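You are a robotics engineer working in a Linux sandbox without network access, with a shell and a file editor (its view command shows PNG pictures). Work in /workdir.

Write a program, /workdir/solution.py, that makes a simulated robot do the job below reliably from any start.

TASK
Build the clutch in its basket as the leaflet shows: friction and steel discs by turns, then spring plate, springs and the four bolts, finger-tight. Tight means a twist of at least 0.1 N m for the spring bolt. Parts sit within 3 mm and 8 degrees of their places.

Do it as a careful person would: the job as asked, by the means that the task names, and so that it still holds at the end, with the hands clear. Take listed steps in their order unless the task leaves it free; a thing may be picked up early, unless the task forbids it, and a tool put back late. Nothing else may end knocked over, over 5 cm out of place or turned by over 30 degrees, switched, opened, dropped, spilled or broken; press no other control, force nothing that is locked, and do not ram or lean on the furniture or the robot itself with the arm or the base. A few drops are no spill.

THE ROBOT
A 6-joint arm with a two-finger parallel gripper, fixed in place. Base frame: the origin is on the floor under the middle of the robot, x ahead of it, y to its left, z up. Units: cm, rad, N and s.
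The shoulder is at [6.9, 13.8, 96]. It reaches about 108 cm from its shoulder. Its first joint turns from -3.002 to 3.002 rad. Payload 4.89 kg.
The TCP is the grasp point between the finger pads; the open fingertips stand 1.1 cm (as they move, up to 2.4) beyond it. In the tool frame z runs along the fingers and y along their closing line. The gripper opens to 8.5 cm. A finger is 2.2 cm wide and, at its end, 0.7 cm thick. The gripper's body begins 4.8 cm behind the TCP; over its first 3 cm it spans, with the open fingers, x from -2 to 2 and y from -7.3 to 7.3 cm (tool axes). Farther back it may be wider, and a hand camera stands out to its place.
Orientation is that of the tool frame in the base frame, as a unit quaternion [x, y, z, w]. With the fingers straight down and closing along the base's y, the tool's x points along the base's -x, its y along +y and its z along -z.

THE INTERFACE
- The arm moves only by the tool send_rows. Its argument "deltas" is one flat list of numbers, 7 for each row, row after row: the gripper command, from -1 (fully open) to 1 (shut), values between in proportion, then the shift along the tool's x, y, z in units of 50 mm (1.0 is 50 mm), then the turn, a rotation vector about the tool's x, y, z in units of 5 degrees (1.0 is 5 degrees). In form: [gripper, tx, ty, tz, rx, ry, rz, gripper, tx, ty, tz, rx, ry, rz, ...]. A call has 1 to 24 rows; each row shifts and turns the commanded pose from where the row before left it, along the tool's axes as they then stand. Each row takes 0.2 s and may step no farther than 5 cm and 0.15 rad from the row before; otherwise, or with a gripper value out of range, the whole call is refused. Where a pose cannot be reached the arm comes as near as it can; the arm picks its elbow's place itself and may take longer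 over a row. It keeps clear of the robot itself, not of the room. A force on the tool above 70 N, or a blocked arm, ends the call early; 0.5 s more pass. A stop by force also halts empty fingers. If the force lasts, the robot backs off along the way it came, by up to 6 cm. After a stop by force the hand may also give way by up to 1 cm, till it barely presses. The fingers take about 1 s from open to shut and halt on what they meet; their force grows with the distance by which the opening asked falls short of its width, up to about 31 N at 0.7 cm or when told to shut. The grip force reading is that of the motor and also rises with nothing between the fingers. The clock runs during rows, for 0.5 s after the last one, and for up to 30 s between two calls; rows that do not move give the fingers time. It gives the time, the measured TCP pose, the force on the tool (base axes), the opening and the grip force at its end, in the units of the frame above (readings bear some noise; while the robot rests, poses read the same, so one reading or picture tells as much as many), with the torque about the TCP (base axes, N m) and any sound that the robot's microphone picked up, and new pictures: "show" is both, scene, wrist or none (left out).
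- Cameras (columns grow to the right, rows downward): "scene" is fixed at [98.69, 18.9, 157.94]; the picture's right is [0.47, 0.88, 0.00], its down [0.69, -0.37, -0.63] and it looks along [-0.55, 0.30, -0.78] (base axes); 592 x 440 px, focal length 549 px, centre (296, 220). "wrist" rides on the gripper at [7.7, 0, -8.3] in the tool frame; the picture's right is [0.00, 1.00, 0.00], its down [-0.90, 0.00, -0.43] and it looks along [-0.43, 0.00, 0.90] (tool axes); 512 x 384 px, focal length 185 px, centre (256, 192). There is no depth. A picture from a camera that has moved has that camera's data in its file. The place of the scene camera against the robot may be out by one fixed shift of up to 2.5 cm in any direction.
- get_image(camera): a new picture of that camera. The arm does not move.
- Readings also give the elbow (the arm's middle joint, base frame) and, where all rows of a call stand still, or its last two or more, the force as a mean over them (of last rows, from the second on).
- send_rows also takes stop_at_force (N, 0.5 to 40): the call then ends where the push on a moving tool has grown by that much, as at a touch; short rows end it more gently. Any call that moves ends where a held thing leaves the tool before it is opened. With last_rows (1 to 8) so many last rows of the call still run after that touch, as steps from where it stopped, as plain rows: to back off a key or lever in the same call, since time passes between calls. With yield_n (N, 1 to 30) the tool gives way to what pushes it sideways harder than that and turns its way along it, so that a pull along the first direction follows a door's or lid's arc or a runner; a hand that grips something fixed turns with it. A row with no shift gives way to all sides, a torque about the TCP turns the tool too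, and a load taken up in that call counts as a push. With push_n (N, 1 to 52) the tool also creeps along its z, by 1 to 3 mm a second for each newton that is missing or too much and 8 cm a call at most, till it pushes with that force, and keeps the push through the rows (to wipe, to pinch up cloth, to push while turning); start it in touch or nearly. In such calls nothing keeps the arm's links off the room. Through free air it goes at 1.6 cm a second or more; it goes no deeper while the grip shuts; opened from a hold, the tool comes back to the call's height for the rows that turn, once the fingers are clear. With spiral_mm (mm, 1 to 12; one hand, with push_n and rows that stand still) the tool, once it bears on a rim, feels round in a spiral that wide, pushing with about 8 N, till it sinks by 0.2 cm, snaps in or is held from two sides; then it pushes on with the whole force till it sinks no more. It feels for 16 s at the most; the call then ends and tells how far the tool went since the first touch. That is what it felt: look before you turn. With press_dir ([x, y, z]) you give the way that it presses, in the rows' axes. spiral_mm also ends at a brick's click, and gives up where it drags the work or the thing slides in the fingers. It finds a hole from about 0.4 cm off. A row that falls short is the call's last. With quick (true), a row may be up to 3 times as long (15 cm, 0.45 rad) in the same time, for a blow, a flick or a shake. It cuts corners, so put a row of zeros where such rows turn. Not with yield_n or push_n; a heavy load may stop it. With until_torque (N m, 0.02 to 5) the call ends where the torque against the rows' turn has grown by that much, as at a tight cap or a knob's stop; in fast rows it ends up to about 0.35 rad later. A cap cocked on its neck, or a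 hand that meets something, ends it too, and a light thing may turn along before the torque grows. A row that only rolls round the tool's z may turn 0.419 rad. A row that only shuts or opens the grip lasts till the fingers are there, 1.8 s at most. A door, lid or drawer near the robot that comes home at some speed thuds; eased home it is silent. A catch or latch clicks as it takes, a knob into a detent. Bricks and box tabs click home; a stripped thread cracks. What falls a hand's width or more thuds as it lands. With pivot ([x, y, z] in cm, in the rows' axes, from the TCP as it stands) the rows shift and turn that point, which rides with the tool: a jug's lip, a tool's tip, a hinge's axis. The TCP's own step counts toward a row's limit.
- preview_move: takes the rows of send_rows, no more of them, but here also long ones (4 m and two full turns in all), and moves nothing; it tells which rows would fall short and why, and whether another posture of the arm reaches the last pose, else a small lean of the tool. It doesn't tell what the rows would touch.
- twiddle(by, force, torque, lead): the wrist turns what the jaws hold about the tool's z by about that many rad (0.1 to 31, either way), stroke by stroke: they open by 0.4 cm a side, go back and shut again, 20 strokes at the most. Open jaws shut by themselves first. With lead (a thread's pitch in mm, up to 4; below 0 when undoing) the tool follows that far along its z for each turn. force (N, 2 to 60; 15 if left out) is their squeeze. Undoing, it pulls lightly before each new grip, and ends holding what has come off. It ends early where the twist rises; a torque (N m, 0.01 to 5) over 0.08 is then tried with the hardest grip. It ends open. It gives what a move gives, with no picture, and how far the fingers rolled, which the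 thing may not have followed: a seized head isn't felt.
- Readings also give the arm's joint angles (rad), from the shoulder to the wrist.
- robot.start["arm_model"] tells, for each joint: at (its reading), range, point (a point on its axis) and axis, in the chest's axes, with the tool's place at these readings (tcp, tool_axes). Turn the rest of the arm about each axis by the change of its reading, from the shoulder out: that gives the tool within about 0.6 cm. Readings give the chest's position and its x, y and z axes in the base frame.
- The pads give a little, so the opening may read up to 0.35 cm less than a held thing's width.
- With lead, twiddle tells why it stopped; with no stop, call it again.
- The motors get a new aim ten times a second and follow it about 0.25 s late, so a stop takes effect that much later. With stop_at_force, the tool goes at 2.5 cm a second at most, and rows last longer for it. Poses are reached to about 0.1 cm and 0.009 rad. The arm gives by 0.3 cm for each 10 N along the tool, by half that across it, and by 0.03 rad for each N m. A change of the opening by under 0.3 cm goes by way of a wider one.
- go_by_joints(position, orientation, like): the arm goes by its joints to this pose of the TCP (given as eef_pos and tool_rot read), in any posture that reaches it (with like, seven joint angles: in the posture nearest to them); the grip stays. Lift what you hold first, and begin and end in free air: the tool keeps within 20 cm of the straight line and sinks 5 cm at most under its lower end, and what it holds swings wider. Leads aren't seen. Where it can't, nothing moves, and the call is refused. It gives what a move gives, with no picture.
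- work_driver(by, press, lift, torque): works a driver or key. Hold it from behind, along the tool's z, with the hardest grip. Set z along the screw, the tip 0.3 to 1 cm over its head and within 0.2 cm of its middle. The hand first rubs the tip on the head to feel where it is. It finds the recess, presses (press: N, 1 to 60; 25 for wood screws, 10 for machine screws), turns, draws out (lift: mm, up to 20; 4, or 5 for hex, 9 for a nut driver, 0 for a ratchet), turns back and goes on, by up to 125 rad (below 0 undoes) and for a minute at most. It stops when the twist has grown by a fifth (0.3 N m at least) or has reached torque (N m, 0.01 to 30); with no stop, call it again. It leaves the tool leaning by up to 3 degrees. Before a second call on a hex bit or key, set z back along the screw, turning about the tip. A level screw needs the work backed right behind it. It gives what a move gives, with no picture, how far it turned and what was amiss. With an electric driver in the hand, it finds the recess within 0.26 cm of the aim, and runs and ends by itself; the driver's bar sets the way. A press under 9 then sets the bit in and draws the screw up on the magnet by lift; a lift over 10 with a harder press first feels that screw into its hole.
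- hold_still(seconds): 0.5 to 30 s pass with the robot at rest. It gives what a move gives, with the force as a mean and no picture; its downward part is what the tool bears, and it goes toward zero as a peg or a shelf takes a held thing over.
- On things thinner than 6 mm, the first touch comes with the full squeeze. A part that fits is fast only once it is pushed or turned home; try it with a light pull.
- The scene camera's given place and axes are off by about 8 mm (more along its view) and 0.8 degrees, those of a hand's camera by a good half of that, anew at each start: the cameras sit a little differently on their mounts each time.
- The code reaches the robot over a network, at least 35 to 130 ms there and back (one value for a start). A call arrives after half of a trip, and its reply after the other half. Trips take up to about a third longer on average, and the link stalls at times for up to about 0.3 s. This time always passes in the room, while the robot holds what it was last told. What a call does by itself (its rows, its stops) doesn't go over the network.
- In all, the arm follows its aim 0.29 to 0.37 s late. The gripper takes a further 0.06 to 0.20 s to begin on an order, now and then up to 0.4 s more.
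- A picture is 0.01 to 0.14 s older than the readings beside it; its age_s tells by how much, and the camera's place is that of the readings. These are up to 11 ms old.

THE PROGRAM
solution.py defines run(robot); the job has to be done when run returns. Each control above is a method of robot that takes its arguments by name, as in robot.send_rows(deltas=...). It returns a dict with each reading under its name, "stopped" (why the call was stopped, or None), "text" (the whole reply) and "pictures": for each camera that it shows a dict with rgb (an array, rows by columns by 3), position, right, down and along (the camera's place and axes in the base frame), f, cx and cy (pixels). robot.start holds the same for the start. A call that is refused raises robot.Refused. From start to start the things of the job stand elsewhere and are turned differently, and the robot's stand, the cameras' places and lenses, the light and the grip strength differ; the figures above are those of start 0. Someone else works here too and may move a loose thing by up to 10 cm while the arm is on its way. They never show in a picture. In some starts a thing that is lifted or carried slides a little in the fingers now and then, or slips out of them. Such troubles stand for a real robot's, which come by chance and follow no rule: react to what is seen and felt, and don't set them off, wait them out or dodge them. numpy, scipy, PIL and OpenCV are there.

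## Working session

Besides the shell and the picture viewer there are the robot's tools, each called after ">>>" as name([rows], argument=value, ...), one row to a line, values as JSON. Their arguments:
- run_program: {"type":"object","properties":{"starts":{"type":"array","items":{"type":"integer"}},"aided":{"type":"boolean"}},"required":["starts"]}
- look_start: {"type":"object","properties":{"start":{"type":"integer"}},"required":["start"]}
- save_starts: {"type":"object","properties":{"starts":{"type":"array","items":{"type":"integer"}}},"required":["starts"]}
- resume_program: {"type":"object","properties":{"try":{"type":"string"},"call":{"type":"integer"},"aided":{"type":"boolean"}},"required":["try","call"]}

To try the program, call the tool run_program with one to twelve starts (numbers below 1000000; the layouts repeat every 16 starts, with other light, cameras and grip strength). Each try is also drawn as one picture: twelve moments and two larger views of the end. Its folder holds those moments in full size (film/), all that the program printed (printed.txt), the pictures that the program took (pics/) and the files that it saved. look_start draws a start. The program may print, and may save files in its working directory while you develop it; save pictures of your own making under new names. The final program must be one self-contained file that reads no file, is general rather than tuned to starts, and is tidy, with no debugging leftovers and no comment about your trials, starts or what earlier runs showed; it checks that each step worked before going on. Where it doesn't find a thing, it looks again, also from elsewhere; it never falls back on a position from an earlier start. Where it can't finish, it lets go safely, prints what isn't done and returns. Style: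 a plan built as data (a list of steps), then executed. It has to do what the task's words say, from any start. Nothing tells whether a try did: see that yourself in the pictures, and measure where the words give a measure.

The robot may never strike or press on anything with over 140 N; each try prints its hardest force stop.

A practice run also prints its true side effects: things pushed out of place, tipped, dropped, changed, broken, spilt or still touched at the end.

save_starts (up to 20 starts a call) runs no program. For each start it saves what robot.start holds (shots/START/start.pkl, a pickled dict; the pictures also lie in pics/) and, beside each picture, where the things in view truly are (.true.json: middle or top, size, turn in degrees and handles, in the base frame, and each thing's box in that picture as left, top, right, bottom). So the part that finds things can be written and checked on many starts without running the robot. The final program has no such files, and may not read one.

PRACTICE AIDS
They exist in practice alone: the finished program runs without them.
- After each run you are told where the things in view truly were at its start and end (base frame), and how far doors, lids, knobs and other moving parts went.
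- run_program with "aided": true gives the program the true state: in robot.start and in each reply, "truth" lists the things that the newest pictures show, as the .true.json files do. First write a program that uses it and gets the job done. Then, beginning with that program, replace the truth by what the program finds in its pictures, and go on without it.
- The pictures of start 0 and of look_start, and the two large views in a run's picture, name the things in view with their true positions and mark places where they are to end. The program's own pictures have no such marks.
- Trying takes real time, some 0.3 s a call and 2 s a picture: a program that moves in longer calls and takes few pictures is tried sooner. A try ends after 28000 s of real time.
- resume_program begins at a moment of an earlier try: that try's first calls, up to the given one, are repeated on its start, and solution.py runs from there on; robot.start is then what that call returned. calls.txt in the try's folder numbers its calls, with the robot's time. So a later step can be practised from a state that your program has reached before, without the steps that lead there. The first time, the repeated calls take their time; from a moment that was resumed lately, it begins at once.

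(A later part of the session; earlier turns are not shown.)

```bash
cd /workdir && wc -l src/*.py && cat src/00*.py src/05_dev.py src/10_core.py src/15_hand.py
```

```text
   31 src/05_dev.py
  191 src/10_core.py
   49 src/15_hand.py
  208 src/20_arm.py
  258 src/30_rings.py
   53 src/35_basket.py
  177 src/40_small.py
   65 src/45_flat.py
  120 src/50_scene.py
  120 src/55_stock.py
   63 src/60_survey.py
  199 src/70_plan.py
  244 src/80_job.py
  134 src/90_main.py
 1912 total
import pickle, io as _io, glob as _glob, time as _time  # DEV
_KEPT = []  # DEV
def TRACE(*a):  # DEV
    with open('trace.txt', 'a') as f: print(*a, file=f)  # DEV
def LOG(*a):  # DEV
    print(*a); TRACE('##', *a)  # DEV
def KEEP(picture, arm):  # DEV
    _KEPT.append(1)  # DEV
    TRACE('picture', len(_KEPT) - 1, arm.reading['time'])  # DEV
    pickle.dump(dict(picture=picture, tool=(arm.pose.p, arm.pose.R), width=arm.width, fix=(arm.fix.p, arm.fix.R), gains=arm.gains, truth=arm.reading.get('truth'), time=arm.reading['time']), open('v%03d.pkl' % (len(_KEPT) - 1), 'wb'))  # DEV
def _flat(o, memo):  # DEV
    if isinstance(o, (list, tuple)): return type(o)(_flat(x, memo) for x in o) if type(o) in (list, tuple) else None  # DEV
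    if isinstance(o, dict): return {k: _flat(v, memo) for k, v in o.items()}  # DEV
    if type(o).__name__ in ('Job', 'Arm', 'Reach', 'Scene', 'Part', 'Pose', 'Grip', 'Move', 'Goal'):  # DEV
        if id(o) not in memo: memo[id(o)] = {'__c': type(o).__name__, **{k: _flat(v, memo) for k, v in vars(o).items() if k not in ('robot', 'reading', 'views')}}  # DEV
        return memo[id(o)]  # DEV
    return o  # DEV
def _unflat(o, memo):  # DEV
    if isinstance(o, (list, tuple)): return type(o)(_unflat(x, memo) for x in o)  # DEV
    if isinstance(o, dict) and '__c' in o:  # DEV
        if id(o) not in memo:  # DEV
            memo[id(o)] = x = object.__new__(globals()[o['__c']]); vars(x).update({k: _unflat(v, memo) for k, v in o.items() if k != '__c'})  # DEV
        return memo[id(o)]  # DEV
    return {k: _unflat(v, memo) for k, v in o.items()} if isinstance(o, dict) else o  # DEV
def SAVE(job):  # DEV
    pickle.dump(_flat(job, {}), open('state_%07.1f.pkl' % job.arm.reading['time'], 'wb'))  # DEV
def LOAD(robot):  # DEV
    if not RESUME: return None  # DEV
    job = _unflat(pickle.loads(RESUME), {}); job.arm.robot, job.arm.reading = robot, robot.start  # DEV
    return job  # DEV
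RESUME = None  # DEV
import functools
import itertools
import math

import cv2
import numpy as np
from scipy.spatial.transform import Rotation

PI = math.pi
UP = np.array([0.0, 0.0, 1.0])


class Trouble(Exception):
    """A step did not go as planned."""


# ---------------------------------------------------------------- geometry

def unit(v):
    v = np.asarray(v, float)
    return v / (np.linalg.norm(v, axis=-1, keepdims=True) + 1e-12)


def norm(v):
    return float(np.linalg.norm(v))


def wrap(angle, period=2 * PI):
    return (angle + period / 2) % period - period / 2


def heading(angle):
    """Level unit vector(s) at the given angle(s) from the x axis."""
    angle = np.asarray(angle, float)
    return np.stack([np.cos(angle), np.sin(angle), np.zeros_like(angle)], -1)


def bearing(v):
    return math.atan2(v[1], v[0])


def turn(rotvec):
    return cv2.Rodrigues(np.asarray(rotvec, float))[0]


def rotvec_of(matrix):
    return Rotation.from_matrix(matrix).as_rotvec()


def swing(a, b):
    """Rotation vector of the shortest turn from direction a to direction b."""
    axis = np.cross(a, b)
    if norm(axis) < 1e-9:
        return np.zeros(3) if a @ b > 0 else PI * unit(np.cross(a, [0.6, 0.8, 0.0]))
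    return unit(axis) * math.atan2(norm(axis), a @ b)


class Pose:
    """A rigid transform: position p and axes R (as columns)."""

    def __init__(self, p=(0, 0, 0), R=None):
        self.p = np.array(p, float)
        self.R = np.eye(3) if R is None else np.array(R, float)

    def __call__(self, points):
        return np.asarray(points, float) @ self.R.T + self.p

    def __matmul__(self, other):
        return Pose(self(other.p), self.R @ other.R)

    def inv(self):
        return Pose(-self.p @ self.R, self.R.T)

    def moved(self, shift):
        return Pose(self.p + shift, self.R)

    def raised(self, dz):
        return self.moved(dz * UP)

    def at_height(self, z):
        return self.raised(z - self.p[2])

    def nudged(self, x):
        """Shifted by x[:3] and turned about its own origin by x[3:6], both in outer axes."""
        return Pose(self.p + x[:3], turn(x[3:6]) @ self.R)

    def spun(self, angle):
        return Pose(self.p, self.R @ turn(angle * UP))

    def pitched(self, angle):
        return Pose(self.p, self.R @ turn([0, angle, 0]))

    @property
    def axis(self):
        return self.R[:, 2]

    @property
    def yaw(self):
        return bearing((turn(swing(self.axis, UP)) @ self.R)[:, 0])

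    @property
    def tilt(self):
        return math.acos(np.clip(self.R[2, 2], -1, 1))


def level(p, yaw=0.0):
    return Pose(p, turn(yaw * UP))


def fingers_down(yaw, lean=0.0):
    """Tool axes with the camera towards yaw; a positive lean lifts the camera's side."""
    c, s = math.cos(yaw), math.sin(yaw)
    return np.array([[c, s, 0], [s, -c, 0], [0, 0, -1.0]]) @ turn([0, lean, 0])


def tip_reach(width):
    """How far the fingertips stand beyond the TCP at an opening."""
    return math.sqrt(5.72 ** 2 - (width / 2 - 0.6) ** 2) - 3.29


# ---------------------------------------------------------------- pictures

class View:
    """One picture with the camera's reported pose; `fix` corrects that pose."""

    def __init__(self, picture, fix=None, width=None):
        self.rgb = np.asarray(picture["rgb"], np.float32)
        axes = np.array([picture["right"], picture["down"], picture["along"]], float).T
        self.given = Pose(picture["position"], Rotation.from_matrix(axes).as_matrix())
        self.f = float(picture["f"])
        self.centre = np.array([picture["cx"] - 0.5, picture["cy"] - 0.5])
        self.fix = fix or Pose()
        self.width = width
        self.free = np.ones(self.rgb.shape[:2], np.uint8)
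        self.tool = None

    @property
    def pose(self):
        return self.given @ self.fix

    def project(self, points, pose=None):
        pose = pose or self.pose
        q = (np.asarray(points, float) - pose.p) @ pose.R
        return self.centre + self.f * q[..., :2] / np.maximum(q[..., 2:], 0.5)

    def rays(self, pixels):
        xy = (np.asarray(pixels, float) - self.centre) / self.f
        return unit(np.concatenate([xy, np.ones_like(xy[..., :1])], -1) @ self.pose.R.T)

    def on_plane(self, pixels, z):
        rays, eye = self.rays(pixels), self.pose.p
        return eye + rays * (z - eye[2]) / np.minimum(rays[..., 2:], -1e-3)

    def sample(self, image, pixels, mode=cv2.INTER_LINEAR):
        pixels = np.clip(pixels, -1000, 2000).astype(np.float32)
        flat = pixels.reshape(-1, pixels.shape[-2], 2)
        values = cv2.remap(image, flat[..., 0], flat[..., 1], mode)
        return values.reshape(pixels.shape[:-1] + image.shape[2:])

    def sees(self, pixels):
        return self.sample(self.free, pixels, cv2.INTER_NEAREST) > 0


class Grid:
    """A square level raster; rows run along y, columns along x."""

    def __init__(self, centre, half, step):
        self.step, self.n = step, 2 * int(half / step) + 1
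        self.origin = np.asarray(centre[:2], float) - (self.n // 2) * step

    def points(self, z):
        ticks = np.arange(self.n) * self.step
        x, y = np.meshgrid(self.origin[0] + ticks, self.origin[1] + ticks)
        return np.stack([x, y, np.full_like(x, z)], -1)

    def cell(self, points):
        return (np.asarray(points)[..., :2] - self.origin) / self.step

    def point(self, column, row, z):
        return np.array([*(self.origin + self.step * np.array([column, row])), z])

    def rectify(self, view, z, image=None):
        """The picture laid on the plane at height z, and where it is valid."""
        pixels = view.project(self.points(z))
        return view.sample(view.rgb if image is None else image, pixels), view.sees(pixels)


def chroma(rgb):
    """Red over green and green over blue as logarithms: free of brightness."""
    logs = np.log(np.maximum(rgb, 0) + 6.0)
    return logs[..., 0] - logs[..., 1], logs[..., 1] - logs[..., 2]


# ---------------------------------------------------------------- the hand's shape

def finger_pieces(width):
    """Convex pieces of both fingers: (half width along tool x, outline in tool y and z)."""
    h, t = width / 2, tip_reach(width)
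    shut = 0.8 * (1 - width / 8.5)
    knuckle = np.array([3.06 + 3.17 * math.cos(shut - 0.12), -8.35 + 3.17 * math.sin(shut - 0.12)])

    def link(a, b, radius):
        rim = radius * heading(np.arange(8) * PI / 4)[:, :2]
        return np.vstack([rim + a, rim + b])

    half = [(1.1, np.array([[h, t], [h + 0.75, t], [h + 1.3, t - 3.75], [h, t - 3.75]])),
            (1.35, np.array([[h + 0.1, t - 3.75], [h + 1.5, t - 3.75], [h + 3.1, t - 4.8], [h + 3.1, t - 5.6],
                             [h + 0.1, t - 5.0]])),
            (1.95, link([1.32, -7.75], [h + 0.75, t - 4.45], 0.65)),
            (1.35, link(knuckle, [h + 2.55, t - 5.1], 0.65))]
    return half + [(x, outline * [-1, 1]) for x, outline in half]


def prism(half, outline):
    return np.vstack([np.insert(outline, 0, x, axis=1) for x in (-half, half)])


def hand_mask(view):
    """Which pixels of the hand camera's picture the hand itself leaves free."""
    covered = np.zeros(view.rgb.shape[:2], np.uint8)
    palm = (3.75, np.array([[-3.75, -6.6], [3.75, -6.6], [3.75, -8.5], [-3.75, -8.5]]))
    for half, outline in finger_pieces(view.width) + [palm]:
        pixels = view.project(view.tool(prism(half, outline)))
        cv2.fillConvexPoly(covered, cv2.convexHull(np.rint(pixels).astype(np.int32)), 1)
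    free = 1 - cv2.dilate(covered, np.ones((3, 3), np.uint8))
    free[:1], free[-1:], free[:, :1], free[:, -1:] = 0, 0, 0, 0
    return free


@functools.lru_cache(maxsize=None)
def finger_points(width):
    """Points on the surface of both fingers and of the palm between them, in the tool frame."""
    points = []
    for half, outline in finger_pieces(width) + [(2.0, np.array([[-2.5, -4.8], [2.5, -4.8], [3.5, -8], [-3.5, -8]]))]:
        spacing = 0.38 if half < 1.2 else 1.0
        corners = cv2.convexHull(outline.astype(np.float32))[:, 0]
        border = np.vstack([np.linspace(a, b, math.ceil(norm(b - a) / spacing), endpoint=False)
                            for a, b in zip(corners, np.roll(corners, -1, 0))])
        points += [np.insert(border, 0, x, axis=1) for x in np.linspace(-half, half, 5 if half < 1.2 else 3)]
    return np.vstack(points)cat: 'src/00*.py': No such file or directory
```

```bash
cd /workdir && cat src/20_arm.py src/30_rings.py
```

```text
# ---------------------------------------------------------------- the arm

OPEN = 8.5
ROLL_LIMIT = 2.98


class Reach:
    """Closed-form reach and wrist roll of the arm, from the robot's own model."""

    def __init__(self, start):
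        model = start["arm_model"]
        point, side = np.array(model["point"], float), np.array(model["axis"][1], float)
        self.shoulder = point[0] + start["chest position"]
        out = np.cross(side, UP)
        flat = (point - point[0]) @ np.array([out, UP]).T
        self.offset = float((point[5] - point[0]) @ side)
        self.span = norm(flat[3] - flat[1]) + norm(flat[4] - flat[3])
        axis5, axis6 = np.array(model["axis"][5], float), np.array(model["axis"][6], float)
        self.wrist = abs(float((point[6] - point[4]) @ axis5))
        self.hand = float((np.array(model["tcp"]) - point[5]) @ axis6)

    def solve(self, pose):
        """Spare reach in cm, the first joint's angle and the last joint's angle."""
        centre = pose.p - self.hand * pose.axis - self.shoulder
        base = bearing(centre) - math.asin(min(1.0, self.offset / max(norm(centre[:2]), 1e-6)))
        side = heading(base + PI / 2)
        inward = unit(np.cross(side, pose.axis))
        spare = self.span - norm(centre - self.offset * side + self.wrist * inward)
        x = pose.R[:, 0]
        return spare, base, math.atan2(np.cross(inward, x) @ pose.axis, inward @ x)

    def wrist_points(self, pose):
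        """Where the wrist's housings are for a tool pose."""
        side = heading(self.solve(pose)[1] + PI / 2)
        centre, inward = pose.p - self.hand * pose.axis, self.wrist * unit(np.cross(side, pose.axis))
        return centre + np.array([0 * side, inward, inward - self.offset * side])

    def allows(self, pose, spare=0.5):
        left, _, roll = self.solve(pose)
        return left >= spare and abs(roll) <= ROLL_LIMIT


class Arm:
    """Motion, grip and pictures on top of the robot's controls."""

    def __init__(self, robot):
        self.robot = robot
        self.reading = robot.start
        self.reach = Reach(robot.start)
        self.aim = self.pose
        self.opening = OPEN
        self.mount = self.pose.inv() @ View(robot.start["pictures"]["wrist"]).given
        self.fix = Pose()
        self.gains = np.ones(3, np.float32)

    @property
    def pose(self):
        return Pose(self.reading["eef_pos"], Rotation.from_quat(self.reading["tool_rot"]).as_matrix())

    @property
    def width(self):
        return float(self.reading["gripper_width"])

    @property
    def force(self):
        return np.array(self.reading["force"], float)

    @property
    def eye(self):
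        """The hand camera in the tool frame."""
        return self.mount @ self.fix

    def body(self, pose, width):
        """Spheres that cover the fingers, the hand, its camera and the wrist, as (centres, radii)."""
        camera = self.eye([0, 0, -1.3])
        balls = np.array([[0, 0, -11, 4.3], [0, 0, -15, 4.4], [0, 0, -20, 5.0], [-4.2, 0, -12, 3.0], [*camera, 2.3],
                          [*(camera + [3.5, 0, -13]) / 2, 1.3]])
        fingers = finger_points(round(width, 1))
        centres = np.vstack([pose(fingers), pose(balls[:, :3]), self.reach.wrist_points(pose)])
        return centres, np.r_[np.zeros(len(fingers)), balls[:, 3], [7.0] * 3]

    def line(self, start, goal, step):
        """Poses along a straight line; the wrist rolls the way round that its joint allows."""
        parts = []
        for pose in (start, goal):
            lean = swing(-UP, pose.axis)
            _, base, roll = self.reach.solve(pose)
            yaw = bearing((turn(-lean) @ pose.R)[:, 0])
            near = PI + base - roll
            parts.append((lean, near + wrap(yaw - near)))
        (lean0, yaw0), (lean1, yaw1) = parts
        angle = norm(lean1 - lean0) + abs(yaw1 - yaw0)
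        count = max(1, math.ceil(norm(goal.p - start.p) / step), math.ceil(angle / 0.14))
        return [Pose(start.p + t * (goal.p - start.p),
                     turn(lean0 + t * (lean1 - lean0)) @ fingers_down(yaw0 + t * (yaw1 - yaw0)))
                for t in np.arange(1, count + 1) / count]

    def send(self, poses, show=None, **options):
        """Runs through the poses; tells why the robot stopped early, if it did."""
        for first in range(0, len(poses), 24):
            deltas, last = [], self.aim
            for pose in poses[first:first + 24]:
                step = last.inv() @ pose
                deltas += [1 - 2 * self.opening / OPEN, *(step.p / 5), *(rotvec_of(step.R) / math.radians(5))]
                last = pose
            if show and first + 24 >= len(poses):
                options["show"] = show
            self.reading = self.robot.send_rows(deltas=[float(v) for v in deltas], **options)
            self.aim = last
            TRACE('send', self.reading['time'], self.aim.p.round(2), self.reading['eef_pos'], self.reading['force'], self.opening, self.width, self.reading['stopped'] or '', self.reading.get('sound', ''))  # DEV
            if self.reading["stopped"] or norm(self.pose.p - last.p) > 1.2:
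                self.aim = self.pose
                return self.reading["stopped"] or "fell short"
        return None

    def move(self, *goals, step=4.5, rest=0, **options):
        """Straight lines through the goals; `rest` still rows let the arm come to a halt."""
        poses, last = [], self.aim
        for goal in goals:
            if poses:
                poses.append(last)
            poses += self.line(last, goal, step)
            last = goal
        return self.send(poses + [last] * rest, **options)

    def go(self, *goals, **options):
        """A move through free air, which has to arrive."""
        stopped = self.move(*goals, **options)
        if stopped:
            raise Trouble("the arm was stopped: " + stopped)
        off = self.aim.inv() @ self.pose
        if norm(off.p) > 0.22 or norm(rotvec_of(off.R)) > 0.02:
            TRACE('resync', off.p.round(2), rotvec_of(off.R).round(3))  # DEV
            self.aim = self.pose

    def press(self, force, poses=None, **options):
        """Pushes along the fingers with a steady force while running through the poses."""
        self.send(poses or [self.aim] * 3, push_n=force, **options)
        self.aim = self.pose

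    def twiddle(self, angle, lead, torque):
        """Turns the held screw stroke by stroke; tells whether the twist rose to the torque."""
        self.reading = self.robot.twiddle(by=angle, force=15, torque=torque, lead=lead)
        self.aim, self.opening = self.pose, self.width
        LOG('  twiddle', self.reading['time'], self.reading['eef_pos'], self.reading.get('fingers rolled'), self.reading.get('strokes'), self.reading['stopped'], self.reading.get('sound'))  # DEV
        return "torque" in (self.reading["stopped"] or "")

    def route(self, goal, height):
        """Corners of a way to the goal: up to the height, across and down."""
        start = self.aim
        if norm(goal.p[:2] - start.p[:2]) < 0.5 and norm(rotvec_of(start.R.T @ goal.R)) < 0.1:
            return [goal]
        corners = [self.within_reach(start.at_height(height))] if start.p[2] < height - 0.5 else []
        if goal.p[2] < height - 0.5:
            corners.append(self.within_reach(goal.at_height(height)))
        return corners + [goal]

    def within_reach(self, pose):
        """The pose, drawn towards the shoulder as far as the arm needs."""
        inward = -heading(bearing(pose.p - self.reach.shoulder))
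        return pose.moved(inward * max(0.0, 0.4 - self.reach.solve(pose)[0]) * 1.1)

    def settle(self, goal, point=(0, 0, 0), across=0.06, upward=0.12, tries=7):
        """Corrects until a point that rides with the tool is where the goal pose puts it."""
        for count in range(tries + 1):
            error = goal(point) - self.pose(point)
            slack = 1 + 0.1 * count
            if count == tries or (norm(error[:2]) < across * slack and abs(error[2]) < upward * slack):
                break
            self.send([self.aim.moved(0.7 * error)] * 2)
        TRACE('settled', count, error.round(3))  # DEV
        return error

    def set_grip(self, opening, **options):
        self.opening = float(np.clip(opening, 0.0, OPEN))
        self.send([self.aim], **options)

    def hold(self, seconds=0.5):
        """Rests and gives the mean force."""
        self.reading = self.robot.hold_still(seconds=seconds)
        return self.force

    def picture(self, camera="wrist"):
        pictures = self.reading.get("pictures") or {}
        if camera not in pictures:
            pictures = self.robot.get_image(camera=camera)["pictures"]
        if camera != "wrist":
            return View(pictures[camera])
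        view = View(pictures[camera], self.fix, self.width)
        view.rgb, view.tool = view.rgb * self.gains, self.pose
        view.free = hand_mask(view)
        KEEP(pictures[camera], self)  # DEV
        self.reading = dict(self.reading, pictures={})
        return view

    def viewpoint(self, target, height, yaw, lean=0.0, aside=0.0):
        """A tool pose at this height with the target in the clear part of the hand camera's picture."""
        for share in np.arange(0, 0.8, 0.1):
            outward = heading(bearing(target - self.reach.shoulder))
            R = turn(share * np.cross(-UP, outward)) @ fingers_down(yaw, lean)
            eye, sight = R @ self.eye.p, R @ unit([-0.12, aside, 1])
            pose = Pose(target - sight * (target[2] - height - eye[2]) / sight[2] - eye, R)
            if self.reach.solve(pose)[0] > 1.0:
                break
        roll = self.reach.solve(pose)[2]
        return self.within_reach(pose.spun(np.clip(roll, -2.8, 2.8) - roll))


# ---------------------------------------------------------------- fitting outlines to edges

class Outline:
    """Points on a thing's upper edges, with level normals that point out of the (maybe bright) material."""

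    def __init__(self, *pieces, bright=False):
        self.bright = bright
        self.points = np.vstack([p for p, _ in pieces])
        self.normals = np.vstack([n for _, n in pieces])


def circle(radius, angles, z=0.0, hole=False, centre=(0, 0)):
    out = heading(angles)
    return radius * out + [*centre, z], -out if hole else out


def rectangle(half_x, half_y, z=0.0, spacing=0.6):
    points, normals = [], []
    for k, (near, far) in enumerate([(half_x, half_y), (half_y, half_x)] * 2):
        along = np.arange(0.3 - far, far - 0.2, spacing)[:, None]
        points.append(near * heading(k * PI / 2) + along * heading((k + 1) * PI / 2) + z * UP)
        normals.append(np.tile(heading(k * PI / 2), (len(along), 1)))
    return np.vstack(points), np.vstack(normals)


def repeated(count, offsets_deg):
    return np.radians(np.add.outer(np.arange(count) * 360 / count, offsets_deg)).ravel()


class Edges:
    """The picture's edges nearest to an outline. Edges with a side face below them are left out."""

    def __init__(self, view, outline, pose, reach, hidden=None):
        points, normals = pose(outline.points), outline.normals @ pose.R.T
        sight = points - view.pose.p
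        pixels = view.project(points)
        along = unit(view.project(points + 0.02 * np.cross(pose.axis, normals)) - pixels)
        across = along[:, ::-1] * [1, -1]
        offsets = np.arange(-reach - 1.5, reach + 1.6, 0.5)
        lines = pixels[:, None] + offsets[:, None] * across[:, None]
        facing = np.sum(unit(sight) * normals, 1)
        keep = (facing > -0.12) & (sight @ view.pose.axis > 2) & view.sees(lines).all(1)
        if hidden is not None:
            keep &= ~hidden(view, points)
        self.view, self.expected = view, int(keep.sum())
        profile = view.sample(view.rgb, lines, cv2.INTER_CUBIC)
        profile = profile + 1.5 * (profile - profile.mean(2, keepdims=True))
        change = profile[:, 3:] + profile[:, 2:-1] - profile[:, 1:-2] - profile[:, :-3]
        slope = np.linalg.norm(change, axis=2)
        if outline.bright:
            outward = np.sign(np.sum((view.project(points + 0.02 * normals) - pixels) * across, 1))
            slope = np.maximum(-outward[:, None] * change.sum(2) / math.sqrt(3), 0)
        middles = offsets[:-3] + 0.75
        crest = (slope[:, 1:-1] >= slope[:, :-2]) & (slope[:, 1:-1] >= slope[:, 2:])
        merit = crest * np.sqrt(slope[:, 1:-1]) * np.exp(-0.5 * (middles[1:-1] / reach) ** 2)
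        best, rows = merit.argmax(1) + 1, np.arange(len(points))
        before, top, after = (slope[rows, best + k] for k in (-1, 0, 1))
        shift = middles[best] + 0.25 * (before - after) / np.minimum(before - 2 * top + after, -1e-6)
        keep &= (merit.max(1) > 0) & (top > 12)
        self.points, self.across = outline.points[keep], across[keep]
        self.targets = (pixels + shift[:, None] * across)[keep]
        self.weights = np.sqrt(np.minimum(top[keep] / 60, 1.0))

    def misses(self, pose, camera=None):
        return np.sum((self.view.project(pose(self.points), camera) - self.targets) * self.across, 1)


def solve(residuals, size, scale=0.4, rounds=25):
    """Robust least squares from zero, by damped and reweighted Gauss-Newton steps."""
    def cost(r):
        return np.log1p((r / scale) ** 2).sum()

    x, damping = np.zeros(size), 1e-3
    r = residuals(x)
    for _ in range(rounds):
        slopes = np.array([residuals(x + step) - r for step in 1e-4 * np.eye(size)]) / 1e-4
        weighted = slopes / (1 + (r / scale) ** 2)
        curve = weighted @ slopes.T
        for _ in range(6):
            step = -np.linalg.solve(curve + damping * np.diag(np.diag(curve)) + 1e-9 * np.eye(size), weighted @ r)
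            trial = residuals(x + step)
            if cost(trial) <= cost(r):
                break
            damping *= 10
        else:
            break
        gain, x, r, damping = cost(r) - cost(trial), x + step, trial, damping / 4
        if gain < 2e-4 * cost(r):
            break
    return x


def fit_outline(views, outline, pose, spread, reaches=(4, 3, 2, 1.5), hidden=None):
    """Refines a pose; `spread` is its doubt in x, y, z and about them. Also gives the share of edges met."""
    spread, prior = np.array(spread, float), pose
    for reach in reaches:
        found = [Edges(view, outline, pose, reach, hidden) for view in views]
        so_far = np.r_[pose.p - prior.p, rotvec_of(pose.R @ prior.R.T)]

        def residuals(x):
            trial = pose.nudged(x * spread)
            pull = 0.05 * (so_far / spread + x)
            return np.concatenate([e.weights * e.misses(trial) for e in found] + [np.tile(pull, 16)])

        pose = pose.nudged(solve(residuals, 6, 0.25 * reach) * spread)
    met = sum(int((np.abs(e.misses(pose)) < 0.6).sum()) for e in found)
    return pose, met / max(sum(e.expected for e in found), 0.15 * len(outline.points))


# ---------------------------------------------------------------- discs (origin: middle of the top face)

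DISC_RADIUS, DISC_BORE, TOOTH_RADIUS, TAB_RADIUS = 5.2, 4.09, 3.89, 5.95
THICKNESS = {"friction": 0.3, "steel": 0.2, "plate": 0.5}
PITCH = {"friction": PI / 3, "steel": PI / 6, "plate": PI / 2}
OUTLINES = {
    "friction": Outline(circle(5.24, repeated(6, [11, 19, 23, 26, 34, 37, 41, 49])),
                        circle(4.15, repeated(24, [5, 10]), hole=True)),
    "steel": Outline(circle(DISC_RADIUS, repeated(60, [0])),
                     circle(DISC_BORE, repeated(12, [-2, 2]), hole=True),
                     circle(TOOTH_RADIUS, repeated(12, [13, 17]), hole=True)),
    "plain": Outline(circle(DISC_RADIUS, repeated(72, [0]))),
}


def ring_scores(view, grid, z):
    """How well a friction disc and a steel disc fit at each cell of the grid, from 0 to 1."""
    pad = int(6.5 / grid.step) + 1
    wide = Grid(grid.point(grid.n // 2, grid.n // 2, z), (grid.n // 2 + pad + 0.5) * grid.step, grid.step)
    rgb, seen = wide.rectify(view, z)
    red, yellow = chroma(cv2.GaussianBlur(rgb, (0, 0), 0.2 / grid.step))
    scores = {}
    for kind, feature in (("friction", red), ("steel", -np.hypot(red, yellow))):
        image, total = np.where(seen, feature, np.nan), 0.0
        for direction in heading(np.arange(24) * PI / 12):
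            corners = np.rint(np.outer([3.3, 4.62, 6.0], direction[:2]) / grid.step).astype(int) + pad
            inside, band, outside = (image[y:y + grid.n, x:x + grid.n] for x, y in corners)
            total = total + np.clip(np.nan_to_num(band - np.maximum(inside, outside)), -0.1, 0.2)
        scores[kind] = total / (24 * 0.2)
    return scores


def peaks(score, grid, z, least, apart, most):
    """The best cells of a score as (value, point), best first."""
    score, found = np.array(score, np.float32), []
    while len(found) < most and score.max() >= least:
        row, column = np.unravel_index(score.argmax(), score.shape)
        found.append((float(score[row, column]), grid.point(column, row, z)))
        cv2.circle(score, (int(column), int(row)), int(apart / grid.step), -1e9, -1)
    return found


def spot_ring(view, kind, near, half):
    """The best place for a level disc near a point, as (score, point)."""
    grid = Grid(near, half, 0.15)
    score = cv2.GaussianBlur(ring_scores(view, grid, near[2])[kind], (0, 0), 1.5)
    return peaks(score, grid, near[2], -9, 1, 1)[0]


def harmonic(views, pose, order, radii, measure, side=0):
    """Phase of a pattern that repeats `order` times round a disc; `measure` maps colours at the radii to a value."""
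    angles, total = np.arange(720) * PI / 360, 0j
    window = np.ones(720 // order)
    for view in views:
        points = pose(np.multiply.outer(radii, heading(angles)))
        pixels = view.project(points)
        away = np.sum(unit(points[0] - view.pose.p) * unit(points[0] - pose.p), 1)
        seen = view.sees(pixels).all(0) & (side * away > -0.25)
        value = measure(*view.sample(view.rgb, pixels)) * seen

        def smooth(v):
            return np.convolve(np.tile(v, 3), window, "same")[720:1440] / len(window)

        ripple = value - smooth(value)
        ripple = ripple / (smooth(np.abs(ripple)) + 0.3 * np.abs(ripple[seen]).mean() + 1e-6) if seen.any() else ripple
        total += np.sum(ripple * (smooth(seen) > 0.99) * np.exp(1j * order * angles))
    return np.angle(total) / order


def disc_turn(views, kind, pose, known=False):
    """The disc's pose with its x axis on a tab or on a gap between teeth."""
    if kind == "steel":
        return pose.spun(harmonic(views, pose, 12, [3.98, 4.5], lambda a, b: np.linalg.norm(a - b, axis=1), -1))
    if not known:
        pose = pose.spun(harmonic(views, pose, 6, [5.55], lambda a: -np.hypot(*chroma(a))))
    return pose.spun(harmonic(views, pose, 24, [4.4, 4.6, 4.8], lambda *c: -chroma(sum(c) / 3)[0]))


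def fit_disc(views, kind, pose, spread=(0.5, 0.5, 0.3, 0.1, 0.1), known=False, hidden=None):
    """The disc's pose and the share of its edges that were met."""
    spread = (*spread, 1e-5)
    first = OUTLINES["plain" if kind == "steel" and not known else kind]
    pose, _ = fit_outline(views, first, pose, spread, (5, 4, 3), hidden)
    pose = disc_turn(views, kind, pose, known)
    pose, share = fit_outline(views, OUTLINES[kind], pose, spread, (2.5, 2, 1.5), hidden)
    return disc_turn(views, kind, pose, True), share


def calibrate(views, discs):
    """Finds how the hand camera really sits, from level discs seen in several views.

    Updates the views and gives the correction and the height of the discs' underside."""
    fix, height = views[0].fix, np.median([pose.p[2] - THICKNESS[kind] for kind, pose in discs])
    places = np.array([pose.p[:2] for _, pose in discs])
    yaws = [pose.yaw for _, pose in discs]

    def unpack(x):
        moved = places + x[7:].reshape(-1, 2)
        poses = [level([*xy, height + x[6] + THICKNESS[kind]], yaw) for xy, yaw, (kind, _) in zip(moved, yaws, discs)]
        return fix.nudged(x[:6] * [1, 1, 1, 0.03, 0.03, 0.03]), poses

    size = 7 + places.size
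    for reach in (0, 3, 2, 2, 1.5):
        poses = unpack(np.zeros(size))[1]
        sightings = []
        for k, ((kind, _), pose) in enumerate(zip(discs, poses)):
            for view in views:
                if reach:
                    sightings.append((k, view, Edges(view, OUTLINES[kind], pose, reach)))
                elif view.sees(view.project(pose.p[None]))[0]:
                    score, point = spot_ring(view, kind, pose.p, 2.5)
                    if score > 0.55:
                        sightings.append((k, view, view.project(point)))

        def residuals(x):
            trial, moved = unpack(x)
            cameras = {id(view): view.given @ trial for view in views}
            return np.concatenate([0.1 * x] + [
                seen.weights * seen.misses(moved[k], cameras[id(view)]) if reach else
                view.project(moved[k].p, cameras[id(view)]) - seen for k, view, seen in sightings])

        x = solve(residuals, size, 0.25 * reach or 2.0)
        fix, poses = unpack(x)
        places, height = places + x[7:].reshape(-1, 2), height + x[6]
        for view in views:
            view.fix = fix
        yaws = [disc_turn(views, kind, pose).yaw for (kind, _), pose in zip(discs, poses)]
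    return fix, height, [(kind, level(pose.p, yaw)) for (kind, _), pose, yaw in zip(discs, poses, yaws)]


def rings_at(view, grid, z):
    """The level discs that a picture shows at a height, as (score, kind, point)."""
    scores = ring_scores(view, grid, z)
    return [(score, kind, point) for kind in scores for score, point in peaks(scores[kind], grid, z, 0.45, 5, 4)]


def first_sight(view, grid, z):
    """The level discs at about this height, as (kind, pose), set to the height that their size tells."""
    heights = z + (view.pose.p[2] - z) * np.array([0, -0.08, 0.08, -0.16, 0.16])
    rings = max((rings_at(view, grid, h) for h in heights), key=lambda found: sum(ring[0] for ring in found))
    for _ in range(2):
        if len({kind for _, kind, _ in rings}) < 2:
            return []
        fits = [fit_outline([view], OUTLINES["plain"], level(point), (5, 5, 8, 1e-5, 1e-5, 1e-5), (3, 2, 2, 1.5))
                for _, _, point in rings]
        rings = rings_at(view, grid, np.median([pose.p[2] for pose, _ in sorted(fits, key=lambda fit: -fit[1])[:5]]))
    return [(kind, level(point)) for _, kind, point in rings]
```

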